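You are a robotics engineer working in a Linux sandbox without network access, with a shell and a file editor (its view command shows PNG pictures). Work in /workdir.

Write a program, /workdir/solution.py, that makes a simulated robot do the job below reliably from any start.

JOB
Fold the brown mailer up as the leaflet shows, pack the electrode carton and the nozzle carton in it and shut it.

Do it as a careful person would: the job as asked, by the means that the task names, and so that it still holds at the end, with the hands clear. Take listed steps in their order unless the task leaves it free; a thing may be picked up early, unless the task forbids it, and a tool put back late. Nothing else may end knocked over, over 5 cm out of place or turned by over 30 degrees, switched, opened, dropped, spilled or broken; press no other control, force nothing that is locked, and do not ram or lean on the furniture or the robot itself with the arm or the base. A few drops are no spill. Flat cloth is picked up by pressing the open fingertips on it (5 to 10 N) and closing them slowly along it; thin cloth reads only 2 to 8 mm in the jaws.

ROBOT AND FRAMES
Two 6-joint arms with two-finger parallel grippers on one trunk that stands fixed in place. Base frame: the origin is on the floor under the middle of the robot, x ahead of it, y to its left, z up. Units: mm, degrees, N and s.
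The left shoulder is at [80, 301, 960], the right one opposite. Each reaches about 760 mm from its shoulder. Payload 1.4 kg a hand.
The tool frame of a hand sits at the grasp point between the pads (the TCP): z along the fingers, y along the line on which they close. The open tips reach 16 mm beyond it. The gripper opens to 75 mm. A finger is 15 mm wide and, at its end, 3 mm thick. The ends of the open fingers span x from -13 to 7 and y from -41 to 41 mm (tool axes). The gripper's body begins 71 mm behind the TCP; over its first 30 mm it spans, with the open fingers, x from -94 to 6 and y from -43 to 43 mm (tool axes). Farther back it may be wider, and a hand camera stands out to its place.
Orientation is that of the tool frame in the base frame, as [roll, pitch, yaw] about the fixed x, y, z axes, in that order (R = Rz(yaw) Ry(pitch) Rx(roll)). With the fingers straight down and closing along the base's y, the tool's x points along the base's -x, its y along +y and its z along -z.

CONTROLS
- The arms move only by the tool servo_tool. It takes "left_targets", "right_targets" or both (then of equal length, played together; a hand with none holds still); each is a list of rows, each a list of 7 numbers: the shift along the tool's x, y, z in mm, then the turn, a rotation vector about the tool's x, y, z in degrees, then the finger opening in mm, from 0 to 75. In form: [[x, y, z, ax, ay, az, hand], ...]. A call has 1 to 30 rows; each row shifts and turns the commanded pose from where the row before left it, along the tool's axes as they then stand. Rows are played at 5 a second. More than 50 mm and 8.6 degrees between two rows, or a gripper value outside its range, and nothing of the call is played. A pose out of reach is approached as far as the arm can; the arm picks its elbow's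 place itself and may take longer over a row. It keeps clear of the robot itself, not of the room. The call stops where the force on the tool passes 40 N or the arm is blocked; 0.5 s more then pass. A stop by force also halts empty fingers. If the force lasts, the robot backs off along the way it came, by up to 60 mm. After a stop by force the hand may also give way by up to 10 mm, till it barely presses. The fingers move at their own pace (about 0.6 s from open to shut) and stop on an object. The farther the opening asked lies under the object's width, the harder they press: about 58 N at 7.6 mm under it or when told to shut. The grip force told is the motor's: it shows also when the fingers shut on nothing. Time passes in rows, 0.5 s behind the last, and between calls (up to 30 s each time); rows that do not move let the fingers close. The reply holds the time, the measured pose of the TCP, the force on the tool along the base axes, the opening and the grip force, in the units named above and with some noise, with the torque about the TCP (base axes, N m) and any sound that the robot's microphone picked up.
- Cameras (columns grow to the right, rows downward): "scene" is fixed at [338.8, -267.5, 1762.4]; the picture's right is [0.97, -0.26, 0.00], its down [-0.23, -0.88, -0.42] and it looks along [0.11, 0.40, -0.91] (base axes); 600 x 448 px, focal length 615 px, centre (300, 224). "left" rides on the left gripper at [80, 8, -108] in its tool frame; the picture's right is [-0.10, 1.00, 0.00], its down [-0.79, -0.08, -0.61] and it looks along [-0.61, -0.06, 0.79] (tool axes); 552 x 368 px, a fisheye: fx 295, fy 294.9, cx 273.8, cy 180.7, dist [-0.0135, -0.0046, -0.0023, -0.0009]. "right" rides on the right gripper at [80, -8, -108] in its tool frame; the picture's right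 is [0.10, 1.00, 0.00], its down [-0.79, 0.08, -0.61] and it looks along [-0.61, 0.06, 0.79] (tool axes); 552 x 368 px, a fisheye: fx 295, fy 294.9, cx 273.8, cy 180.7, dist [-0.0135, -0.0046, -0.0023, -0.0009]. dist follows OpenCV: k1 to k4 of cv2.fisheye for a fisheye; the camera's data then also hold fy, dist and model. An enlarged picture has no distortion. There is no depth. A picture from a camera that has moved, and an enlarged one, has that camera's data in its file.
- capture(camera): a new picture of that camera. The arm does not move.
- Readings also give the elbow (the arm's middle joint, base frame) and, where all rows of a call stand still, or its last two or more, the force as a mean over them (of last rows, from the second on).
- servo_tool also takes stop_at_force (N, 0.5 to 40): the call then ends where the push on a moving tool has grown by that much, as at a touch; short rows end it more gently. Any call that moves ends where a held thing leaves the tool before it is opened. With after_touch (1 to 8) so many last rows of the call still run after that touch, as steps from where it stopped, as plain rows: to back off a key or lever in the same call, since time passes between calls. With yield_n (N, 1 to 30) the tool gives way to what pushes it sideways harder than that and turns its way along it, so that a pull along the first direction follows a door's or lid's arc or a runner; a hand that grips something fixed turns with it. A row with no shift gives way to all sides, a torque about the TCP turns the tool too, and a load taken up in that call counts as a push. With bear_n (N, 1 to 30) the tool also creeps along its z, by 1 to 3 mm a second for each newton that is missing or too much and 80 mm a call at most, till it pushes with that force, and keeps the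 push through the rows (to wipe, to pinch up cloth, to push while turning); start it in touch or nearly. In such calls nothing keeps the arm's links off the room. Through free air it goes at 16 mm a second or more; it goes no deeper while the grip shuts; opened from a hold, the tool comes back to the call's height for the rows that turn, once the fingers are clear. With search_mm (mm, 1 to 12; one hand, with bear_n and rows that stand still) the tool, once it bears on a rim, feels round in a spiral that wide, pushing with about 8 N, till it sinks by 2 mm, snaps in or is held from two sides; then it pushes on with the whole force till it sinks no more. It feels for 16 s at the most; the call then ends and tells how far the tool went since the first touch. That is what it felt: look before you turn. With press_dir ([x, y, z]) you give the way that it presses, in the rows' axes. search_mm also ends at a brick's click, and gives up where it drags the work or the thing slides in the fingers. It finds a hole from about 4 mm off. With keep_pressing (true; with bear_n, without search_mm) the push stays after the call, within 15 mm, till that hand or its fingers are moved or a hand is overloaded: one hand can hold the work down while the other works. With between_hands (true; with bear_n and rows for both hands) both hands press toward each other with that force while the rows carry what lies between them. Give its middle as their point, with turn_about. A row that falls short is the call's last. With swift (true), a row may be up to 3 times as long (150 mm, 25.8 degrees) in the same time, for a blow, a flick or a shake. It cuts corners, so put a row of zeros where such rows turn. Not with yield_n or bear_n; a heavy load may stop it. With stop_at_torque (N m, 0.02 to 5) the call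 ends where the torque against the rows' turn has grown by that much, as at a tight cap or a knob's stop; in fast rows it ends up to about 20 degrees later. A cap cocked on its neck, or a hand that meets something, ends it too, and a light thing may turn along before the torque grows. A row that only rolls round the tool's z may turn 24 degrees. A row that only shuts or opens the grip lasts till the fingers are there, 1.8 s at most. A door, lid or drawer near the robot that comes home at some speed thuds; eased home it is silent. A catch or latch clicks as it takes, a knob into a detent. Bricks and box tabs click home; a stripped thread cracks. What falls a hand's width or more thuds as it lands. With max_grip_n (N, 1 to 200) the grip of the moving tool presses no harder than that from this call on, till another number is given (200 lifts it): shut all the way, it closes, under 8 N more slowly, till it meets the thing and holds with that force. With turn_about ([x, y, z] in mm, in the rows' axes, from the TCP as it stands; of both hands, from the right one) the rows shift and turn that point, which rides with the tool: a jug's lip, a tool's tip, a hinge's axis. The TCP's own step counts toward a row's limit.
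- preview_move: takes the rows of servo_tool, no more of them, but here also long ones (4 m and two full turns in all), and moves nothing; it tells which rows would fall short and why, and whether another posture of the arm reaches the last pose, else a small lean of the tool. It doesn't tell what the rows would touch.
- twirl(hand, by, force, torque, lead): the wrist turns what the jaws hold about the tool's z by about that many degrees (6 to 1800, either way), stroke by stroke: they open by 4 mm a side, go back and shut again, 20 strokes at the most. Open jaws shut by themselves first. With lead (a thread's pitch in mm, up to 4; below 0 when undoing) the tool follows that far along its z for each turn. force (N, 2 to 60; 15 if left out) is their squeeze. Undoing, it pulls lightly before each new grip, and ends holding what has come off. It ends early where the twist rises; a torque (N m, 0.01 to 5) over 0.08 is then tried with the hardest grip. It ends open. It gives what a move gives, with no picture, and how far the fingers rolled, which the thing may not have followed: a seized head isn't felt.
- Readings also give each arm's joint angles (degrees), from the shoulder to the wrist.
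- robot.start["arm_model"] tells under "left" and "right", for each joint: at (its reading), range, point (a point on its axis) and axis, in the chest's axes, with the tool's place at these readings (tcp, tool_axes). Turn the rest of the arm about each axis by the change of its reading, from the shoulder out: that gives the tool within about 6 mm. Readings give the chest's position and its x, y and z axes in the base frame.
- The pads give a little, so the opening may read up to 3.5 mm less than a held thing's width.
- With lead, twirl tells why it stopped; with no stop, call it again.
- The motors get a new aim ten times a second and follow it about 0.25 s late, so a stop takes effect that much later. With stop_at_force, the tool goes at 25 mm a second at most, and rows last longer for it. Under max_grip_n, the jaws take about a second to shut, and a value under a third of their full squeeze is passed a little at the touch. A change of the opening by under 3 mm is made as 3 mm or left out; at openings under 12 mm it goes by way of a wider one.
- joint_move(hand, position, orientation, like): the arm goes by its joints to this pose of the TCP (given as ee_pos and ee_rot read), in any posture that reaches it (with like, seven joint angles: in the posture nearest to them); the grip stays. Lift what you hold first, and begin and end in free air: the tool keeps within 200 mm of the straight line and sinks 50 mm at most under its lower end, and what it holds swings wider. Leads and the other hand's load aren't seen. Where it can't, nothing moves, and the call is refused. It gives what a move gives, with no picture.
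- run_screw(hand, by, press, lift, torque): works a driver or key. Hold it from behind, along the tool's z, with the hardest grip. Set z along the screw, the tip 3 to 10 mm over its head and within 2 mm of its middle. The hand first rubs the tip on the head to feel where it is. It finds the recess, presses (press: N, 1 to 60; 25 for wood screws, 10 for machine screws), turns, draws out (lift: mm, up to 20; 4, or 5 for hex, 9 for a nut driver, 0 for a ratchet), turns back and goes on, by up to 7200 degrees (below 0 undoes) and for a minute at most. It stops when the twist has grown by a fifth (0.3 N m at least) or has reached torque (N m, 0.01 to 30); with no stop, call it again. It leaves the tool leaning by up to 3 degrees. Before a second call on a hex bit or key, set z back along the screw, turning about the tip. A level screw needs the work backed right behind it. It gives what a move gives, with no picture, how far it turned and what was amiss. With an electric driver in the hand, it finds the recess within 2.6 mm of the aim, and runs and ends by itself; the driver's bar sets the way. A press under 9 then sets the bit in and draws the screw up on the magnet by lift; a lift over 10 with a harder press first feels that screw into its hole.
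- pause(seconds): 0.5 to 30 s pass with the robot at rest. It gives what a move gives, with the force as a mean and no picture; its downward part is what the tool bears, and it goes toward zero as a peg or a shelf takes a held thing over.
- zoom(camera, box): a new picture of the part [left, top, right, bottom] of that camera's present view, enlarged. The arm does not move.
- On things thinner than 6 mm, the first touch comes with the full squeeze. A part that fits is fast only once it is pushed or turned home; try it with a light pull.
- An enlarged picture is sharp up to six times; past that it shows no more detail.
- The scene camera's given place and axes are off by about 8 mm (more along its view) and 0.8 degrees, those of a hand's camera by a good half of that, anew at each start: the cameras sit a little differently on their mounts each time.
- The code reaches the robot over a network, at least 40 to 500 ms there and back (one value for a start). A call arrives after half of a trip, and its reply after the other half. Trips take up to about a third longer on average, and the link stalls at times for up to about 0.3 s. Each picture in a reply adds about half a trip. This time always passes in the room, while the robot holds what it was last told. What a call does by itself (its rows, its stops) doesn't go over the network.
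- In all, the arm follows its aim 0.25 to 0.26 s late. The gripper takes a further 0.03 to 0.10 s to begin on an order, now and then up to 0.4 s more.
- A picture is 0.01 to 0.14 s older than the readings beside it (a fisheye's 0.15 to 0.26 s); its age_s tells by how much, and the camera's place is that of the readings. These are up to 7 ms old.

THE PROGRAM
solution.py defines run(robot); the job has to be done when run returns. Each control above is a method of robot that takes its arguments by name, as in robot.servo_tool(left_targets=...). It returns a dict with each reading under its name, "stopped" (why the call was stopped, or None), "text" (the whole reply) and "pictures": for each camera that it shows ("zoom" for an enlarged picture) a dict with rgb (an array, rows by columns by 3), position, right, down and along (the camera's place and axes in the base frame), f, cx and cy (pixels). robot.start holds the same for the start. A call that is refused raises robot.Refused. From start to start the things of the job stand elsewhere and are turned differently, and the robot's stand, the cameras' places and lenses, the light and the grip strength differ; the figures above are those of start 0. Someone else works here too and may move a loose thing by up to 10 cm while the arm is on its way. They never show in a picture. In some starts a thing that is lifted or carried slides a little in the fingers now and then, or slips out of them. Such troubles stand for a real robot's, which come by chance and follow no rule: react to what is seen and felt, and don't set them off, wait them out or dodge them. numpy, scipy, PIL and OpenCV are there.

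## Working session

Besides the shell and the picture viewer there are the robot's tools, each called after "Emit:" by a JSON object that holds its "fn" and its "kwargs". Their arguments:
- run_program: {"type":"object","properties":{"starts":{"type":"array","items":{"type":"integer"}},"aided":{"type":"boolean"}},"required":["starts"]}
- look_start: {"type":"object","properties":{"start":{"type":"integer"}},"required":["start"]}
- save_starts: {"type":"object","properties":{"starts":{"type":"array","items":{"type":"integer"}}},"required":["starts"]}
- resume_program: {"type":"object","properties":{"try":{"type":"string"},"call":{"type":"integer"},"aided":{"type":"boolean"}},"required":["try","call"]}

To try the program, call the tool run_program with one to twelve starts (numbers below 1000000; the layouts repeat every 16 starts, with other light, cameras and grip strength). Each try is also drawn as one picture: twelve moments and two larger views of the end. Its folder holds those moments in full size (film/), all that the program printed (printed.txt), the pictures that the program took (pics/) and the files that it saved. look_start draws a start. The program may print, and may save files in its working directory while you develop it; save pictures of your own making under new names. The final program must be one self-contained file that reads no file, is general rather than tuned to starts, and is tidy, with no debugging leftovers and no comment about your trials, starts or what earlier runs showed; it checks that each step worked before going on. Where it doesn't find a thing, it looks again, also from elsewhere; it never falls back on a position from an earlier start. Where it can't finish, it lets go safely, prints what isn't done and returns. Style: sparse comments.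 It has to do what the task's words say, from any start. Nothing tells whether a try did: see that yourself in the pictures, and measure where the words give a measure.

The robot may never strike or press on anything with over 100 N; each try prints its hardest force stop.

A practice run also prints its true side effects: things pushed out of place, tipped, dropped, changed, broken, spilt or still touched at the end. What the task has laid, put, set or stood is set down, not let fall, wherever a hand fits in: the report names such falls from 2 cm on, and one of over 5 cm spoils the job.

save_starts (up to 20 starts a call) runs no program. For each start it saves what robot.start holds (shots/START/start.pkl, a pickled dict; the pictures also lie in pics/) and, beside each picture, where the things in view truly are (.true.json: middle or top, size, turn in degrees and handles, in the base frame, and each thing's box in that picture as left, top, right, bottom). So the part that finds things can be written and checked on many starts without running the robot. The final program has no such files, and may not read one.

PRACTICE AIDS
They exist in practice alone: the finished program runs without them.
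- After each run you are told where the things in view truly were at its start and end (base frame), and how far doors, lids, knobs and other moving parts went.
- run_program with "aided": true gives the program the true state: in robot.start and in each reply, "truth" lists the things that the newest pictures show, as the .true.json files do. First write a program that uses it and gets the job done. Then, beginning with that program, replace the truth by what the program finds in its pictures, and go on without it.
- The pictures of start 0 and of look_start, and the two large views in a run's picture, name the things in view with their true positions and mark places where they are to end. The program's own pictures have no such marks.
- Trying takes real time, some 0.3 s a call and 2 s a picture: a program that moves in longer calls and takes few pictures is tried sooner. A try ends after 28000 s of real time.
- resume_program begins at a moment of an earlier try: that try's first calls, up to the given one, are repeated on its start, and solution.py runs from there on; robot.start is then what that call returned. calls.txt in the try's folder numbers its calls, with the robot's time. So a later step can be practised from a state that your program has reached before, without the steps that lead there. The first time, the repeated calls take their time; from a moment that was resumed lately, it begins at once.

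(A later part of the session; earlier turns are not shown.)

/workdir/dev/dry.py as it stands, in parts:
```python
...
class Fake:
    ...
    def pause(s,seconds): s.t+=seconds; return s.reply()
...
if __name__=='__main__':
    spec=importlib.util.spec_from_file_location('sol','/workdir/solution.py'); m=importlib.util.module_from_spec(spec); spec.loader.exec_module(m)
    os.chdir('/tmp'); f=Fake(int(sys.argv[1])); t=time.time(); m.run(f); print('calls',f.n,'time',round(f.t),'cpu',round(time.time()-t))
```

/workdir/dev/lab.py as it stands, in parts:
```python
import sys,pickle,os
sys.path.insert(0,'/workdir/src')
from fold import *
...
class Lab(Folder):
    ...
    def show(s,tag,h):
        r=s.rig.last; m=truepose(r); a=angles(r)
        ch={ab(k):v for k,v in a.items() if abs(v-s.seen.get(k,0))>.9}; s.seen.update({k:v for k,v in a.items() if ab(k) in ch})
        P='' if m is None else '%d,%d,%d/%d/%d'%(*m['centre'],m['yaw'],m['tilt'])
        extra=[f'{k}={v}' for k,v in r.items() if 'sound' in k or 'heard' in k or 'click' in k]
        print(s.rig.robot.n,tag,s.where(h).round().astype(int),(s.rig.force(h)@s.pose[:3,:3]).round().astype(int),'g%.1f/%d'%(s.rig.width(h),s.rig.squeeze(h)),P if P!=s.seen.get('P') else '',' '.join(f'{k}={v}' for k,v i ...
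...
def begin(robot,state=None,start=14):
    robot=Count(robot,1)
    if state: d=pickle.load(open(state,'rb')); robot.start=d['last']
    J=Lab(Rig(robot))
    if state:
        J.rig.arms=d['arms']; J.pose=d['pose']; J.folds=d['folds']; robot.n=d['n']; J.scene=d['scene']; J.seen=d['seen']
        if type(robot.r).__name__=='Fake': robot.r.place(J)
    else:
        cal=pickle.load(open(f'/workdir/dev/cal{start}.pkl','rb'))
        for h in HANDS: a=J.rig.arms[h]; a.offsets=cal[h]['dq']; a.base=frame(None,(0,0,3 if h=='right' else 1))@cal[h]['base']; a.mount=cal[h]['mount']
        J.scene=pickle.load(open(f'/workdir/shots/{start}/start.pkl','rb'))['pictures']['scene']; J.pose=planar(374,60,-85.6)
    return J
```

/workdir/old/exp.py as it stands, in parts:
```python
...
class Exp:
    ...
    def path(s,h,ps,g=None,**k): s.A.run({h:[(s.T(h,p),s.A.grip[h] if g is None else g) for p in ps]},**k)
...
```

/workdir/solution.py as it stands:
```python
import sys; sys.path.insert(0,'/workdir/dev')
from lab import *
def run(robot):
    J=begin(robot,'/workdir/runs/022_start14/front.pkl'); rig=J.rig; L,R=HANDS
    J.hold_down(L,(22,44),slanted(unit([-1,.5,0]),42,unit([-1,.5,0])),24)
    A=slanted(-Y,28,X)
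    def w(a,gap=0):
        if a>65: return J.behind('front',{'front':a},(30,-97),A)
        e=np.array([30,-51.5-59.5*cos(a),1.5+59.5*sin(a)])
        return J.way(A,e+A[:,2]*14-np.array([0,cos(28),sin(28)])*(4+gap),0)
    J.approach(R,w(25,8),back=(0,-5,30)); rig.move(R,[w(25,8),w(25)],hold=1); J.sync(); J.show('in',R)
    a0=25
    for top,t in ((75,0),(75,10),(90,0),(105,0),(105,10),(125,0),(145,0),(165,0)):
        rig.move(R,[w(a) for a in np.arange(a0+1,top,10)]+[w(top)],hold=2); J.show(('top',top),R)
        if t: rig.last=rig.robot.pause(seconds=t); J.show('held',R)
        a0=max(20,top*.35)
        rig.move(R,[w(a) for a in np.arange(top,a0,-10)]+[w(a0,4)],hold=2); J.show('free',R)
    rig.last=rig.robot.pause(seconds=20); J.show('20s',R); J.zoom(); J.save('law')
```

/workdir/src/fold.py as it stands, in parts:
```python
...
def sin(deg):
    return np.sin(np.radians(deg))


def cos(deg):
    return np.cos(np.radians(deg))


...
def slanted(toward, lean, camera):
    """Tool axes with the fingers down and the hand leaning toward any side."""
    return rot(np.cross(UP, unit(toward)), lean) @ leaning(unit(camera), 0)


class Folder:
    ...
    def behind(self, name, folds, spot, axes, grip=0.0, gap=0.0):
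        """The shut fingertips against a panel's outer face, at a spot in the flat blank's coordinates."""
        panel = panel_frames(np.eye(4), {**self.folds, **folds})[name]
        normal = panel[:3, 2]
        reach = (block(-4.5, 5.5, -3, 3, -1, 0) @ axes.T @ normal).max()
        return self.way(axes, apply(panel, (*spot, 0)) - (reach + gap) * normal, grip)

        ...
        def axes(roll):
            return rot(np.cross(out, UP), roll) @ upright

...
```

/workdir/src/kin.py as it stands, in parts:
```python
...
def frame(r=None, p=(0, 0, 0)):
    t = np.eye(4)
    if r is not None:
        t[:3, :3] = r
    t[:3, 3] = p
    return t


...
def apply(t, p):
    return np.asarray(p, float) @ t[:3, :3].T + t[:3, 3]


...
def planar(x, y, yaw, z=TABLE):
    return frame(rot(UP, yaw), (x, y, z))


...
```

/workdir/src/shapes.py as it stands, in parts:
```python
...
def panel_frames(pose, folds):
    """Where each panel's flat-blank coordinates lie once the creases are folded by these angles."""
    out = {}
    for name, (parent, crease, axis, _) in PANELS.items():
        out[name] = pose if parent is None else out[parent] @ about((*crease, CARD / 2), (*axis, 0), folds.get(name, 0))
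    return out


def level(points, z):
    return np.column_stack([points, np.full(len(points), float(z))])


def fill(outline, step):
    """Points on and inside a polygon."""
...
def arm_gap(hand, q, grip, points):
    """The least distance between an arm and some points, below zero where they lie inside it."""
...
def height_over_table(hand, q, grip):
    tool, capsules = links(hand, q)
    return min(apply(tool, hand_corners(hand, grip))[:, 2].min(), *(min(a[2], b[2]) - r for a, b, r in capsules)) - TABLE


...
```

Emit:
{"fn": "resume_program", "kwargs": {"try": "022_start14", "call": 22, "aided": true}}

```text
start 14: the program ran to its end; ended at 143 s after 25 calls; force stops 0; side effects: sp box is still touched; picture: runs/025_start14/film.png
truly, at the start (base frame, mm): brown mailer middle [374.0, 60.0, 741.0], turned -86.0 degrees; electrode carton middle [340.0, 415.0, 748.0], turned 61.0 degrees; brown mailer inside top [378.0, 61.0, 743.0], turned -86.0 degrees; nozzle carton middle [440.0, -198.0, 748.0], turned 62.0 degrees; brown mailer left wall top middle [362.0, 211.0, 741.0], turned to -0.0 degrees (shut 90.0, open 0.0); brown mailer left outer wall middle [365.0, 178.0, 741.0], turned to -0.0 degrees (shut 90.0, open 0.0); brown mailer right front ear middle [303.0, -53.0, 741.0], turned to -0.0 degrees (shut 90.0, open 0.0); brown mailer left inner wall middle [360.0, 243.0, 741.0], turned to -0.0 degrees (shut 90.0, open 0.0); brown mailer left front ear middle [286.0, 161.0, 741.0], turned to -0.0 degrees (shut 90.0, open 0.0); brown mailer left back ear middle [445.0, 174.0, 741.0], turned to 0.0 degrees (shut 90.0, open 0.0); brown mailer front wall middle [293.0, 54.0, 741.0], turned to 0.0 degrees (shut 90.0, open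 0.0); brown mailer right outer wall middle [383.0, -57.0, 741.0], turned to -0.0 degrees (shut 90.0, open 0.0); brown mailer right wall top middle [385.0, -90.0, 741.0], turned to -0.0 degrees (shut 90.0, open 0.0); brown mailer right inner wall middle [388.0, -122.0, 741.0], turned to -0.0 degrees (shut 90.0, open 0.0); brown mailer back wall middle [455.0, 67.0, 741.0], turned to -0.0 degrees (shut 90.0, open 0.0); brown mailer left lid wing middle [526.0, 171.0, 741.0], turned to 0.0 degrees (shut 90.0, open 0.0)
truly, at the end (base frame, mm): brown mailer middle [385.0, 56.0, 741.0], turned -85.0 degrees; electrode carton middle [340.0, 415.0, 748.0], turned 61.0 degrees; brown mailer inside top [388.0, 56.0, 743.0], turned -85.0 degrees; nozzle carton middle [440.0, -198.0, 748.0], turned 62.0 degrees; brown mailer back wall middle [465.0, 63.0, 742.0], turned to 0.4 degrees (shut 90.0, open 0.0); brown mailer front wall middle [328.0, 50.0, 770.0], turned to 80.3 degrees (shut 90.0, open 0.0); brown mailer right front ear middle [333.0, -56.0, 768.0], turned to -14.0 degrees (shut 90.0, open 0.0); brown mailer right back ear middle [474.0, -44.0, 742.0], turned to 0.1 degrees (shut 90.0, open 0.0); brown mailer lid middle [544.0, 71.0, 742.0], turned to -0.2 degrees (shut 90.0, open 0.0); brown mailer right outer wall middle [396.0, -62.0, 742.0], turned to 0.1 degrees (shut 90.0, open 0.0); brown mailer left back ear middle [454.0, 170.0, 742.0], turned to 0.2 degrees (shut 90.0, open 0.0); brown mailer left outer wall middle [373.0, 173.0, 742.0], turned to 0.1 degrees (shut 90.0, open 0.0); brown mailer left front ear middle [313.0, 156.0, 768.0], turned to -14.0 degrees (shut 90.0, open 0.0); brown mailer right lid wing middle [554.0, -27.0, 742.0], turned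 to 0.4 degrees (shut 90.0, open 0.0); brown mailer right wall top middle [399.0, -94.0, 742.0], turned to -0.1 degrees (shut 90.0, open 0.0); brown mailer left lid wing middle [535.0, 169.0, 742.0], turned to 0.4 degrees (shut 90.0, open 0.0)
truly, parts that move: brown mailer left wall top turns from 90 (shut) to 0 (open) degrees: -0 at the start, -0.1 to -0 on the way, -0.1 at the end; brown mailer left outer wall turns from 90 (shut) to 0 (open) degrees: -0 at the start, -0 to 0.1 on the way, 0.1 at the end; brown mailer right front ear turns from 90 (shut) to 0 (open) degrees: -0 at the start, -29.5 to -0 on the way, -14 at the end; brown mailer left inner wall turns from 90 (shut) to 0 (open) degrees: -0 at the start, -0 to -0 on the way, -0 at the end; brown mailer left front ear turns from 90 (shut) to 0 (open) degrees: -0 at the start, -29.5 to -0 on the way, -14 at the end; brown mailer left back ear turns from 90 (shut) to 0 (open) degrees: 0 at the start, 0 to 0.2 on the way, 0.2 at the end; brown mailer front wall turns from 90 (shut) to 0 (open) degrees: 0 at the start, 0 to 147.9 on the way, 80.3 at the end; brown mailer right outer wall turns from 90 (shut) to 0 (open) degrees: -0 at the start, -0 to 0.1 on the way, 0.1 at the end
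24 hold [20 37  0] [-3  3 28] g0.0/42 385,57,741/-85/0 
27 in [  29 -103   14] [ 0 -1  1] g0.0/0  
28 ('top', 75) [ 30 -77  41] [ 1 -6  1] g0.0/0  front=61.9
29 free [  29 -104   14] [1 0 1] g0.0/0  front=29.9
30 ('top', 75) [ 29 -75  42] [-1 -4 -1] g0.0/0 385,57,742/-85/1 front=62.8
31 held [ 30 -75  42] [-1 -4  0] g0.0/0  
32 free [  29 -103   14] [0 0 1] g0.0/0 385,57,741/-85/0 front=35.5
33 ('top', 90) [ 30 -64  45] [-1 -4  1] g0.0/0 385,57,742/-85/0 front=74.6
34 free [  29 -101   20] [0 0 1] g0.0/0 385,57,741/-85/0 front=38.8
35 ('top', 105) [ 30 -51  46] [ 2 -5  3] g0.0/0  front=92.7
36 free [ 29 -99  23] [0 0 1] g0.0/0  front=46.8
37 ('top', 105) [ 31 -49  46] [ 2 -5  2] g0.0/0 385,57,742/-85/0 front=94.2
38 held [ 31 -49  46] [ 1 -4  2] g0.0/0 385,56,741/-85/0 
39 free [ 29 -98  24] [1 0 1] g0.0/0  front=54.9
40 ('top', 125) [ 31 -32  42] [ 2 -5  2] g0.0/0  front=117.3
41 free [ 29 -93  30] [0 0 1] g0.0/0  front=61.5
42 ('top', 145) [ 31 -19  33] [ 2 -5  5] g0.0/0  front=136.8 Rfe=-4.2 Lfe=-4.2
43 free [ 29 -88  34] [0 0 1] g0.0/0  front=71.8 Rfe=-1.1 Lfe=-1.1
44 ('top', 165) [ 32 -13  25] [  0 -11  16] g0.0/0  front=147.9 Rfe=-29.5 Lfe=-29.5
45 free [ 30 -82  37] [-2  1  0] g0.0/0  front=80.3 Rfe=-14.0 Lfe=-14.0
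46 20s [ 30 -82  37] [-1  0  0] g0.0/0  
SAVED law 47
```

```bash
cd /workdir; python3 - <<'E'
s=open('solution.py').read()
s=s.replace("((75,0),(75,10),(90,0),(105,0),(105,10),(125,0),(145,0),(165,0))","((110,0),(110,0),(110,0),(110,10),(110,30),(110,90),(140,30))")
s=s.replace("if t: rig.last=rig.robot.pause(seconds=t); J.show('held',R)","for k in range((t+29)//30): rig.last=rig.robot.pause(seconds=min(t,30)); J.show('held',R)")
s=s.replace("a0=max(20,top*.35)","a0=max(20,top*.4)")
open('solution.py','w').write(s)
E
```

```text
(no output)
```

Emit:
{"fn": "resume_program", "kwargs": {"try": "022_start14", "call": 22, "aided": true}}

```text
start 14: the program ran to its end; ended at 278 s after 27 calls; force stops 0; side effects: sp box is still touched; picture: runs/026_start14/film.png
truly, at the start (base frame, mm): brown mailer middle [374.0, 60.0, 741.0], turned -86.0 degrees; electrode carton middle [340.0, 415.0, 748.0], turned 61.0 degrees; brown mailer inside top [378.0, 61.0, 743.0], turned -86.0 degrees; nozzle carton middle [440.0, -198.0, 748.0], turned 62.0 degrees; brown mailer left wall top middle [362.0, 211.0, 741.0], turned to -0.0 degrees (shut 90.0, open 0.0); brown mailer left outer wall middle [365.0, 178.0, 741.0], turned to -0.0 degrees (shut 90.0, open 0.0); brown mailer right front ear middle [303.0, -53.0, 741.0], turned to -0.0 degrees (shut 90.0, open 0.0); brown mailer left inner wall middle [360.0, 243.0, 741.0], turned to -0.0 degrees (shut 90.0, open 0.0); brown mailer left front ear middle [286.0, 161.0, 741.0], turned to -0.0 degrees (shut 90.0, open 0.0); brown mailer left back ear middle [445.0, 174.0, 741.0], turned to 0.0 degrees (shut 90.0, open 0.0); brown mailer front wall middle [293.0, 54.0, 741.0], turned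 to 0.0 degrees (shut 90.0, open 0.0); brown mailer right outer wall middle [383.0, -57.0, 741.0], turned to -0.0 degrees (shut 90.0, open 0.0); brown mailer right wall top middle [385.0, -90.0, 741.0], turned to -0.0 degrees (shut 90.0, open 0.0); brown mailer right inner wall middle [388.0, -122.0, 741.0], turned to -0.0 degrees (shut 90.0, open 0.0); brown mailer back wall middle [455.0, 67.0, 741.0], turned to -0.0 degrees (shut 90.0, open 0.0); brown mailer left lid wing middle [526.0, 171.0, 741.0], turned to 0.0 degrees (shut 90.0, open 0.0)
truly, at the end (base frame, mm): brown mailer middle [385.0, 54.0, 741.0], turned -85.0 degrees; electrode carton middle [340.0, 415.0, 748.0], turned 61.0 degrees; brown mailer inside top [389.0, 55.0, 743.0], turned -85.0 degrees; nozzle carton middle [440.0, -198.0, 748.0], turned 62.0 degrees; brown mailer back wall middle [466.0, 62.0, 742.0], turned to 0.3 degrees (shut 90.0, open 0.0); brown mailer front wall middle [329.0, 49.0, 770.0], turned to 80.6 degrees (shut 90.0, open 0.0); brown mailer right front ear middle [339.0, -58.0, 769.0], turned to -1.2 degrees (shut 90.0, open 0.0); brown mailer right back ear middle [474.0, -45.0, 742.0], turned to 0.1 degrees (shut 90.0, open 0.0); brown mailer lid middle [545.0, 70.0, 742.0], turned to -0.3 degrees (shut 90.0, open 0.0); brown mailer right outer wall middle [396.0, -63.0, 742.0], turned to 0.1 degrees (shut 90.0, open 0.0); brown mailer left back ear middle [454.0, 169.0, 742.0], turned to 0.1 degrees (shut 90.0, open 0.0); brown mailer left outer wall middle [374.0, 172.0, 742.0], turned to 0.1 degrees (shut 90.0, open 0.0); brown mailer left front ear middle [318.0, 156.0, 769.0], turned to -1.2 degrees (shut 90.0, open 0.0); brown mailer right lid wing middle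 [554.0, -28.0, 742.0], turned to 0.4 degrees (shut 90.0, open 0.0); brown mailer right wall top middle [399.0, -96.0, 742.0], turned to -0.1 degrees (shut 90.0, open 0.0); brown mailer left lid wing middle [535.0, 168.0, 742.0], turned to 0.3 degrees (shut 90.0, open 0.0)
truly, parts that move: brown mailer left wall top turns from 90 (shut) to 0 (open) degrees: -0 at the start, -0.1 to -0 on the way, -0.1 at the end; brown mailer left outer wall turns from 90 (shut) to 0 (open) degrees: -0 at the start, -0 to 0.1 on the way, 0.1 at the end; brown mailer right front ear turns from 90 (shut) to 0 (open) degrees: -0 at the start, -2.4 to -0 on the way, -1.2 at the end; brown mailer left inner wall turns from 90 (shut) to 0 (open) degrees: -0 at the start, -0 to -0 on the way, -0 at the end; brown mailer left front ear turns from 90 (shut) to 0 (open) degrees: -0 at the start, -2.4 to -0 on the way, -1.2 at the end; brown mailer left back ear turns from 90 (shut) to 0 (open) degrees: 0 at the start, 0 to 0.2 on the way, 0.1 at the end; brown mailer front wall turns from 90 (shut) to 0 (open) degrees: 0 at the start, 0 to 135.6 on the way, 80.6 at the end; brown mailer right outer wall turns from 90 (shut) to 0 (open) degrees: -0 at the start, -0 to 0.1 on the way, 0.1 at the end
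24 hold [20 37  0] [-3  3 28] g0.0/42 385,57,741/-85/0 
27 in [  29 -103   14] [ 0 -1  1] g0.0/0  
28 ('top', 110) [ 31 -46  46] [ 1 -5  3] g0.0/0  front=99.1
29 free [ 30 -93  29] [0 1 1] g0.0/0  front=49.9
30 ('top', 110) [ 30 -45  46] [ 2 -5  2] g0.0/0  front=100.6
31 free [ 30 -93  29] [1 0 1] g0.0/0  front=53.4
32 ('top', 110) [ 31 -44  45] [ 0 -4  2] g0.0/0  front=101.4
33 free [ 30 -93  29] [1 0 1] g0.0/0  front=55.6
34 ('top', 110) [ 31 -44  45] [ 2 -4  2] g0.0/0  front=102.2
35 held [ 31 -43  45] [ 1 -4  2] g0.0/0  
36 free [ 30 -94  28] [0 1 1] g0.0/0  front=59.9
37 ('top', 110) [ 31 -44  44] [ 1 -5  1] g0.0/0  front=101.8
38 held [ 31 -44  44] [ 1 -3  2] g0.0/0 385,56,741/-85/0 
39 free [ 30 -93  27] [1 0 1] g0.0/0  front=59.9
40 ('top', 110) [ 31 -44  45] [ 0 -3  1] g0.0/0  front=102.3
41 held [ 32 -44  45] [ 0 -3  1] g0.0/0  
42 held [ 32 -43  45] [ 0 -3  1] g0.0/0 385,55,741/-85/0 
43 held [ 32 -43  45] [ 0 -3  1] g0.0/0  
44 free [ 30 -93  28] [0 0 1] g0.0/0  front=59.9
45 ('top', 140) [ 31 -21  33] [ 2 -5  4] g0.0/0  front=134.8 Rfe=-1.0 Lfe=-1.0
46 held [ 32 -21  33] [ 1 -4  4] g0.0/0  Rfe=-2.4 Lfe=-2.4
47 free [ 29 -83  35] [0 0 1] g0.0/0  front=80.7 Rfe=-1.3 Lfe=-1.3
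48 20s [ 30 -83  35] [0 0 1] g0.0/0 385,54,741/-85/0 
SAVED law 49
```

```bash
cd /workdir; cat runs/022_start14/printed.txt | tail -22; ls runs/022_start14 runs/022_start14/film; tail -12 runs/022_start14/calls.txt | cut -c1-260
```

```text
11 free [ 56 -83  25] [-1  5 21] g69.4/0 371,60,742/-86/0 front=23.7
13 grip [ 60 -86  -1] [ 0 -5 28] g55.6/13  front=15.7
14 roll [ 58 -77  20] [-1  2 22] g54.8/16  front=54.0
15 free [ 56 -83  25] [ 0  4 23] g69.7/0  front=25.5
17 pinch [ 58 -81   6] [ 0 -9 24] g52.1/27 370,60,742/-86/0 front=28.6
18 over [ 57 -82  16] [ 1 -1 20] g44.6/26 371,60,742/-86/0 front=45.2
19 back [ 57 -86  15] [ 2 -6 13] g33.2/22 371,60,741/-86/0 front=34.8
20 free [ 57 -86  16] [ 1 -5 15] g30.5/25 372,60,741/-86/0 front=36.8
21 up [ 58 -80  86] [ 2 -3 -1] g23.0/0 385,57,742/-85/0 front=25.9
SAVED front 22
24 down [108  74  -2] [ 2 -3 19] g74.5/0  
25 close [106  76  -2] [ 1  0 18] g63.7/8 388,57,742/-84/0 
INTERRUPTED stopped in row 8 (right hand): the force on the tool passed its limit at 44 N (the readings are from after the stop); the commanded pose is now the measured one []
26 roll [103  76  14] [ 3 -5 15] g60.5/0 388,58,742/-83/0 Rbe=2.5 back=4.9 lid=-1.7
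27 free [107  61  22] [-2  4 12] g66.4/0 385,57,742/-84/0 
INTERRUPTED stopped in row 4 (right hand): the force on the tool passed its limit at 43 N (the readings are from after the stop); the commanded pose is now the measured one []
29 grip [103  79  -2] [ 0  1 24] g50.8/0 396,61,742/-82/0 Rbe=0.0 Rtop=1.0 back=3.2
30 roll [108  57  14] [-2  3 12] g43.7/0 389,57,742/-84/0 Rbe=1.9 back=5.7
31 free [110  65  23] [-1  2 13] g66.7/0  
32 away [106  30  60] [ 0  2 -2] g67.8/0 386,55,745/-84/4 lid=-0.7
SAVED back 33
{'left inner': -0.0, 'left top': -0.1, 'left outer': 0.0, 'left front ear': -0.0, 'left back ear': 0.2, 'front': 25.2, 'right front ear': 0.0, 'right outer': -0.0, 'right top': 0.8, 'right inner': 0.1, 'right back ear': 1.9, 'back': 6.0, 'right wing': 0.4, 'lid': -0.7}
runs/022_start14:
back.pkl
calls.txt
film
film.png
front.pkl
pics
printed.txt
solution.py

runs/022_start14/film:
00_0s.png
01_7s.png
02_15s.png
03_21s.png
04_26s.png
05_32s.png
06_43s.png
07_50s.png
08_58s.png
09_63s.png
10_69s.png
11_73s.png
22 44.1 s zoom
23 49.5 s servo_tool
24 51.6 s servo_tool
25 57.8 s servo_tool
26 59.9 s servo_tool
27 62.1 s servo_tool
28 63.4 s servo_tool
29 65.9 s servo_tool
30 68.7 s servo_tool
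31 70.0 s servo_tool
32 72.8 s servo_tool
33 73.0 s zoom
```

```bash
cd /workdir; cat > dev/feas.py <<'E'
import sys; sys.path.insert(0,'/workdir/src')
from fold import *
np.set_printoptions(precision=0,suppress=True,linewidth=170)
def check(hand,M,T,grip,folds,skip=()):
    q,m=ik(hand,M@T)
    fr=panel_frames(M,folds)
    g={n:arm_gap(hand,q,grip,apply(t,PANEL_POINTS[n])) for n,t in fr.items() if n not in skip}
    n=min(g,key=g.get)
    return m,arm_gap(hand,q,grip,SHELF),height_over_table(hand,q,grip),g[n],n
def report(hand,M,items,skip=()):
    r=[check(hand,M,T,g,f,skip) for T,g,f in items]
    a=np.array([x[:4] for x in r]); i=a.argmin(0)
    return 'lim %d@%d shelf %d@%d table %d@%d mailer %d@%d %s'%(*[v for k in range(4) for v in (a[i[k],k],i[k])],r[i[3]][4])
def tip(axes,p,off=(0.5,0,TIP)): return frame(axes,np.asarray(p,float)-axes@off)
E
cat > /tmp/a.py <<'E'
import sys; sys.path.insert(0,'/workdir/dev')
from feas import *
def pinch(wall,s,th,beta,x=104,r=22):
    sg=1 if wall=='back' else -1
    up=np.array([0,sg*cos(th),sin(th)])
    z=-cos(beta)*s*X-sin(beta)*up
    ax=aim(z,s*X*sin(beta)-up*cos(beta))
    return tip(ax,np.array([s*x,sg*51.5,1.5])+r*up)
for wall in ('back','front'):
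  for yaw in (-90,-120,-60):
    for X0 in (340,400):
      for beta in (45,55):
        M=planar(X0,0,yaw)
        th=[45,60,90,120,135,145]
        print(wall,yaw,X0,beta,[int(ik('right',M@pinch(wall,1,t,beta))[1]) for t in th],report('right',M,[(pinch(wall,1,t,beta),6,{wall:t}) for t in th],(f'right {wall} ear',)))
E
python3 /tmp/a.py
```

```text
back -90 340 45 [-1, 27, 45, 23, 11, -12] lim -12@5 shelf -20@5 table 6@5 mailer -10@5 right wing
back -90 340 55 [-12, 20, 53, 25, 16, -4] lim -12@0 shelf -27@5 table 7@5 mailer -11@1 right wing
back -90 400 45 [-58, 8, 44, 38, 26, 5] lim -58@0 shelf 37@5 table 6@5 mailer -10@0 right wing
back -90 400 55 [-76, -2, 49, 39, 28, 9] lim -76@0 shelf 28@5 table 7@5 mailer -11@1 right wing
back -120 340 45 [28, 37, 21, 9, 4, -8] lim -8@5 shelf -37@5 table 6@5 mailer -10@4 right wing
back -120 340 55 [33, 43, 30, 17, 16, 18] lim 16@4 shelf -26@5 table 7@5 mailer -11@0 right wing
back -120 400 45 [28, 37, 35, 20, 11, -2] lim -2@5 shelf -30@5 table 6@5 mailer -10@5 right wing
back -120 400 55 [34, 43, 44, 27, 24, 18] lim 18@5 shelf -26@5 table 7@5 mailer -11@0 right wing
back -60 340 45 [-134, -74, 13, 10, 10, 11] lim -134@0 shelf 50@0 table 6@5 mailer -10@5 right wing
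back -60 340 55 [-137, -72, 19, 18, 18, 19] lim -137@0 shelf 50@0 table 7@5 mailer -11@2 right wing
back -60 400 45 [-192, -133, 7, 6, 6, 8] lim -192@0 shelf 50@0 table 6@5 mailer -10@5 right wing
back -60 400 55 [-193, -129, 16, 14, 15, 16] lim -193@0 shelf 50@0 table 7@5 mailer -11@2 right wing
front -90 340 45 [-28, 2, 27, 36, 27, 11] lim -28@0 shelf -29@0 table 1@5 mailer 5@5 right outer
front -90 340 55 [-3, 5, 32, 43, 20, 5] lim -3@0 shelf -25@0 table 7@5 mailer 5@5 right outer
front -90 400 45 [-1, 14, 42, 36, 12, -5] lim -5@5 shelf -20@0 table 1@5 mailer 5@5 right outer
front -90 400 55 [8, 16, 46, 30, 5, -15] lim -15@5 shelf -6@0 table 7@5 mailer 5@5 right outer
front -120 340 45 [15, 11, 10, 21, 30, 22] lim 10@2 shelf -28@1 table 1@5 mailer 5@5 right outer
front -120 340 55 [25, 20, 20, 31, 33, 26] lim 20@2 shelf -29@0 table 7@5 mailer 5@5 right outer
front -120 400 45 [17, 15, 21, 36, 29, 22] lim 15@1 shelf -29@0 table 1@5 mailer 5@5 right outer
front -120 400 55 [25, 24, 30, 45, 33, 26] lim 24@1 shelf -28@0 table 7@5 mailer 5@5 right outer
front -60 340 45 [0, 2, 9, 0, -33, -69] lim -69@5 shelf 42@0 table 5@5 mailer 7@4 right outer
front -60 340 55 [13, 14, 17, 2, -35, -73] lim -73@5 shelf 35@0 table 10@0 mailer 6@5 front
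front -60 400 45 [-3, -1, 6, -34, -93, -127] lim -127@5 shelf 50@0 table 9@0 mailer 10@3 right outer
front -60 400 55 [9, 9, 13, -29, -92, -130] lim -130@5 shelf 50@0 table 10@0 mailer 6@3 front
```

```bash
cd /workdir; cat > /tmp/a.py <<'E'
import sys; sys.path.insert(0,'/workdir/dev')
from feas import *
from scipy.optimize import minimize
J=Folder(None); J.pose=np.eye(4)
def axes(az,lean,spin):
    T=np.array([cos(az),sin(az),0]); return slanted(T,lean,rot(UP,spin)@T)
rng=np.random.default_rng(0)
def best(name,folds,spot,M,hand='right',n=700):
    J.folds=folds
    fr=panel_frames(M,folds); pts=np.concatenate([apply(t,PANEL_POINTS[k]) for k,t in fr.items()])
    c=apply(fr[name],(*spot,0)); d=np.linalg.norm(pts-c,axis=1); far=pts[d>25]
    def score(v):
        T=J.behind(name,{},spot,axes(*v)).pose; q,m=ik(hand,M@T)
        if m<0: return m-100,(m,)
        a=(m,arm_gap(hand,q,0,SHELF),height_over_table(hand,q,0),arm_gap(hand,q,0,far))
        return min(a[0]/1.5,a[1]/3,a[2]*1.5,a[3]*1.5),a
    V=rng.uniform((-180,0,-180),(180,80,180),(n,3)); V=sorted(V,key=lambda v:-score(v)[0])[:3]
    R=[minimize(lambda v:-score(v)[0],v,method='Nelder-Mead',options=dict(maxfev=90,initial_simplex=v+np.r_[[[0,0,0]],12*np.eye(3)])) for v in V]
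    r=min(R,key=lambda r:r.fun); return r.x,np.array(score(r.x)[1])
for yaw in (-90,-135):
    for th in (25,33,45,60,90,145):
        print(yaw,th,*best('back',{'back':th},(78,102),planar(380,0,yaw)))
E
time python3 /tmp/a.py
```

```text
-90 25 [-76.  47.  19.] [54. 50. 14. 15.]
-90 33 [-100.   25.  141.] [25. 50. 24. 13.]
-90 45 [-63.  52.  83.] [40. 50. 31. 16.]
-90 60 [-101.   65.  -61.] [28. 50. 29. 14.]
-90 90 [-85.  56. 100.] [41. 45. 49. 10.]
-90 145 [158.   0. 128.] [37. 50. 35. 16.]
-135 25 [-102.   15.  155.] [47. 50. 18. 13.]
-135 33 [-88.   4. 157.] [41. 50. 24. 13.]
-135 45 [-40.  47.  37.] [33. 50. 29. 13.]
-135 60 [-87.  47. 149.] [42. 50. 23. 12.]
-135 90 [  56.   61. -123.] [27. 50. 17. 13.]
-135 145 [ 57.  41. -35.] [49. 50. 29. 15.]
real	0m16.903s
user	0m17.031s
sys	0m0.052s
```

```bash
cd /workdir; cat >> dev/feas.py <<'E'
from scipy.optimize import minimize
FINE={name: level(fill(p[3], 3.0), CARD / 2) for name, p in PANELS.items()}
J=Folder(None); J.pose=np.eye(4)
def axes(az,lean,spin):
    T=np.array([cos(az),sin(az),0]); return slanted(T,lean,rot(UP,spin)@T)
rng=np.random.default_rng(0)
def best(name,folds,spot,M,hand='right',n=900):
    J.folds=folds
    fr=panel_frames(M,folds); pts=np.concatenate([apply(t,FINE[k]) for k,t in fr.items()])
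    c=apply(fr[name],(*spot,0)); d=np.linalg.norm(pts-c,axis=1); far=pts[(d>22)&(d<200)]; N=(inv(M)@fr[name])[:3,2]
    def score(v):
        A=axes(*v); T=J.behind(name,{},spot,A).pose; q,m=ik(hand,M@T)
        if m<0: return m-100,(m,)
        k=A[:,2]@N
        if k<.1: return k*50-60,(k,)
        a=(m,arm_gap(hand,q,0,SHELF),height_over_table(hand,q,0),arm_gap(hand,q,0,far)-1.5)
        return min(a[0]/2,a[1]/4,a[2]*1.5,a[3]*1.5),a
    V=rng.uniform((-180,0,-180),(180,85,180),(n,3)); V=sorted(V,key=lambda v:-score(v)[0])[:3]
    R=[minimize(lambda v:-score(v)[0],v,method='Nelder-Mead',options=dict(maxfev=120,initial_simplex=v+np.r_[[[0,0,0]],12*np.eye(3)])) for v in V]
    r=min(R,key=lambda r:r.fun); return r.x,np.array(score(r.x)[1])
E
cat > /tmp/a.py <<'E'
import sys; sys.path.insert(0,'/workdir/dev')
from feas import *
for yaw in (-90,-135):
    for th in (25,33,45,60,90,145):
        print(yaw,th,*best('back',{'back':th},(78,102),planar(380,0,yaw)))
E
time python3 /tmp/a.py
```

```text
-90 25 [  7.  88. -13.] [0.]
-90 33 [  7.  89. 131.] [0.]
-90 45 [   7.   88. -161.] [0.]
-90 60 [ 29.  60. 149.] [ 1. 50. -4. -4.]
-90 90 [ 20.  61. -58.] [19. 50. 44.  6.]
-90 145 [ -1.   9. -81.] [46. 50. 34. 10.]
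-135 25 [ 43.  79. -90.] [ 9. 50. -8. -8.]
-135 33 [ 29.  79. -90.] [16. 50. -3. -2.]
-135 45 [ 54.  79. -76.] [11. 50.  4.  4.]
-135 60 [ 63.  68. -76.] [23. 50. 36.  8.]
-135 90 [  66.   39. -152.] [45. 50. 48.  9.]
-135 145 [-41.   9. -41.] [45. 50. 34.  9.]
real	0m26.467s
user	0m24.534s
sys	0m2.136s
```

```bash
cd /workdir; cat > /tmp/a.py <<'E'
import sys; sys.path.insert(0,'/workdir/dev')
from feas import *
def gaps(T,folds,M,names):
    q,m=ik('right',M@T); fr=panel_frames(M,folds)
    return [arm_gap('right',q,0,apply(fr[n],FINE[n]))-1.5 for n in names]
M=planar(380,0,-90)
for az,lean,spin in ((0,60,-90),(12,60,-90),(25,60,-90),(12,64,-90),(12,60,-75),(12,60,-105)):
  for r in (45,52):
    out=[]
    for th in (22,30,45,60,90,120,145):
        J.folds={'back':th}; T=J.behind('back',{},(76,51.5+r),axes(az,lean,spin)).pose
        e=next((e for e in range(0,90,3) if gaps(T,{'back':th,'right back ear':e},M,['right back ear'])[0]>-.5),99)
        w=next((e for e in range(0,90,3) if gaps(T,{'back':th,'right wing':e},M,['right wing'])[0]>-.5),99)
        q,m=ik('right',M@T)
        out.append('%d: e%d w%d/%d t%d m%d'%(th,e,w,gaps(T,{'back':th},M,['right wing'])[0],height_over_table('right',q,0),m))
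    print(az,lean,spin,r,' | '.join(out))
E
time python3 /tmp/a.py
```

```text
0 60 -90 45 22: e99 w33/-6 t9 m28 | 30: e99 w27/-10 t15 m29 | 45: e99 w21/-8 t25 m29 | 60: e99 w15/-4 t33 m29 | 90: e0 w0/0 t43 m29 | 120: e0 w0/7 t41 m29 | 145: e0 w0/10 t30 m29
0 60 -90 52 22: e99 w33/-6 t12 m28 | 30: e99 w30/-10 t18 m28 | 45: e99 w27/-10 t30 m29 | 60: e99 w27/-7 t40 m29 | 90: e0 w0/0 t50 m29 | 120: e0 w0/4 t47 m29 | 145: e0 w0/4 t34 m29
12 60 -90 45 22: e99 w39/-8 t9 m22 | 30: e99 w33/-10 t15 m24 | 45: e99 w27/-10 t25 m27 | 60: e99 w18/-6 t33 m28 | 90: e0 w0/3 t43 m28 | 120: e0 w0/7 t41 m28 | 145: e0 w0/9 t30 m28
12 60 -90 52 22: e99 w39/-8 t12 m18 | 30: e99 w36/-11 t18 m20 | 45: e99 w30/-10 t30 m25 | 60: e99 w21/-9 t40 m28 | 90: e0 w0/1 t50 m28 | 120: e0 w0/3 t47 m28 | 145: e0 w0/4 t34 m28
25 60 -90 45 22: e99 w69/-10 t12 m-43 | 30: e99 w57/-12 t17 m-40 | 45: e99 w39/-12 t26 m-34 | 60: e99 w24/-8 t34 m-26 | 90: e0 w0/5 t43 m4 | 120: e0 w0/6 t41 m15 | 145: e0 w0/8 t29 m21
25 60 -90 52 22: e0 w69/-10 t15 m-49 | 30: e99 w60/-10 t21 m-46 | 45: e99 w42/-11 t31 m-39 | 60: e99 w24/-10 t40 m-29 | 90: e0 w0/2 t50 m3 | 120: e0 w0/2 t47 m15 | 145: e0 w0/3 t33 m23
12 64 -90 45 22: e99 w33/-10 t9 m19 | 30: e99 w27/-10 t15 m21 | 45: e99 w18/-7 t25 m24 | 60: e99 w6/-1 t33 m24 | 90: e0 w0/3 t43 m24 | 120: e0 w0/7 t41 m24 | 145: e0 w0/10 t30 m24
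12 64 -90 52 22: e99 w33/-10 t12 m14 | 30: e99 w30/-10 t18 m17 | 45: e99 w21/-10 t30 m22 | 60: e99 w15/-5 t39 m24 | 90: e0 w0/1 t50 m24 | 120: e0 w0/3 t47 m24 | 145: e0 w0/4 t34 m24
12 60 -75 45 22: e99 w99/-9 t9 m25 | 30: e99 w42/-9 t14 m26 | 45: e99 w39/-11 t24 m28 | 60: e99 w24/-8 t32 m28 | 90: e0 w0/2 t42 m28 | 120: e0 w0/6 t40 m28 | 145: e0 w0/8 t29 m28
12 60 -75 52 22: e99 w99/-9 t12 m21 | 30: e99 w42/-10 t18 m23 | 45: e99 w30/-10 t29 m27 | 60: e99 w21/-10 t38 m28 | 90: e0 w0/1 t49 m28 | 120: e0 w0/2 t46 m28 | 145: e0 w0/3 t33 m28
12 60 -105 45 22: e99 w30/-10 t-1 m21 | 30: e99 w27/-10 t3 m23 | 45: e99 w21/-7 t14 m27 | 60: e99 w18/-4 t22 m28 | 90: e0 w0/4 t32 m28 | 120: e0 w0/9 t30 m28 | 145: e0 w0/10 t18 m28
12 60 -105 52 22: e99 w33/-10 t0 m17 | 30: e99 w30/-10 t7 m19 | 45: e99 w27/-11 t19 m24 | 60: e99 w18/-8 t29 m28 | 90: e0 w0/1 t39 m28 | 120: e0 w0/4 t36 m28 | 145: e0 w0/4 t22 m28
real	0m2.518s
user	0m2.465s
sys	0m0.094s
```

```bash
cd /workdir; cat > /tmp/a.py <<'E'
import sys; sys.path.insert(0,'/workdir/dev')
from feas import *
def pinch(s,th,beta,x=66,r=108,flip=1,droop=0):
    up=np.array([0,cos(th),sin(th)])
    z=-cos(beta)*s*X-sin(beta)*up
    ax=aim(z,flip*(s*X*sin(beta)-up*cos(beta)))
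    return tip(ax,np.array([s*x,51.5,1.5])+r*up)
th=[25,35,45,60,90,120,140]
for flip in (1,-1):
 for yaw in (-90,-110):
    for X0,Y0 in ((340,0),(340,100),(400,50)):
      for beta in (20,40,):
        M=planar(X0,Y0,yaw)
        print(flip,yaw,X0,Y0,beta,[int(ik('right',M@pinch(1,t,beta,flip=flip))[1]) for t in th],report('right',M,[(pinch(1,t,beta,flip=flip),6,{'back':t}) for t in th],('lid','right wing','tuck','right back ear','back')))
E
python3 /tmp/a.py
```

```text
1 -90 340 0 20 [-84, -36, 9, 15, 21, 16, -20] lim -84@0 shelf -28@6 table 10@0 mailer 9@0 right inner
1 -90 340 0 40 [-146, -101, -52, 13, 42, 19, 0] lim -146@0 shelf 2@6 table 30@0 mailer 36@0 floor
1 -90 340 100 20 [-31, 9, 13, 18, 32, 24, -9] lim -31@0 shelf -26@6 table 4@0 mailer 20@6 right inner
1 -90 340 100 40 [-153, -102, -60, 18, 48, 33, 17] lim -153@0 shelf 2@6 table 36@0 mailer 36@0 right outer
1 -90 400 50 20 [-124, -83, -42, 15, 24, 33, 0] lim -124@0 shelf 22@6 table 14@0 mailer 14@1 right inner
1 -90 400 50 40 [-211, -164, -112, -43, 43, 37, 18] lim -211@0 shelf 19@6 table 37@0 mailer 31@0 right inner
1 -110 340 0 20 [6, 10, 14, 21, 22, 0, -41] lim -41@6 shelf -35@6 table 3@0 mailer 20@6 right inner
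1 -110 340 0 40 [-23, 12, 25, 32, 37, 13, 7] lim -23@0 shelf -26@6 table 25@0 mailer 40@6 right inner
1 -110 340 100 20 [15, 19, 24, 33, 31, 12, -9] lim -9@6 shelf -35@6 table 3@0 mailer 20@6 right inner
1 -110 340 100 40 [13, 19, 26, 37, 48, 32, 29] lim 13@0 shelf -27@6 table 25@0 mailer 40@6 right inner
1 -110 400 50 20 [9, 13, 18, 25, 39, 15, -12] lim -12@6 shelf -29@6 table 3@0 mailer 20@6 right inner
1 -110 400 50 40 [-70, -29, 20, 33, 56, 31, 22] lim -70@0 shelf 9@6 table 29@0 mailer 40@6 right inner
-1 -90 340 0 20 [-18, 3, 11, 8, 5, 8, -6] lim -18@0 shelf 18@6 table -35@0 mailer 0@6 right inner
-1 -90 340 0 40 [-84, -45, -6, 15, 10, 10, -4] lim -84@0 shelf -15@6 table -4@0 mailer 15@6 right inner
-1 -90 340 100 20 [-38, -39, -37, -34, -24, -10, -8] lim -39@1 shelf 17@6 table -16@0 mailer 0@6 right inner
-1 -90 340 100 40 [-86, -40, -1, -6, -9, -5, 1] lim -86@0 shelf -11@6 table 4@0 mailer 15@6 right inner
-1 -90 400 50 20 [-59, -24, -6, -9, -8, 0, 5] lim -59@0 shelf 50@0 table -16@0 mailer 0@6 right inner
-1 -90 400 50 40 [-146, -104, -59, 7, 3, 4, 9] lim -146@0 shelf 42@6 table 6@0 mailer 12@0 right inner
-1 -110 340 0 20 [-55, -52, -48, -43, -31, -21, -47] lim -55@0 shelf -30@6 table -16@0 mailer 0@6 right inner
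-1 -110 340 0 40 [5, -1, -6, -13, -18, -15, -30] lim -30@6 shelf -34@6 table -1@0 mailer 15@6 right inner
-1 -110 340 100 20 [-19, -32, -42, -55, -46, -25, -25] lim -55@3 shelf -32@6 table -16@0 mailer 0@6 right inner
-1 -110 340 100 40 [-30, -36, -38, -39, -36, -27, -15] lim -39@3 shelf -32@6 table 1@0 mailer 15@6 right inner
-1 -110 400 50 20 [-36, -48, -57, -56, -37, -19, -20] lim -57@2 shelf 2@6 table -16@0 mailer 0@6 right inner
-1 -110 400 50 40 [-7, -14, -20, -24, -24, -17, -7] lim -24@4 shelf -25@6 table 1@0 mailer 15@6 right inner
```

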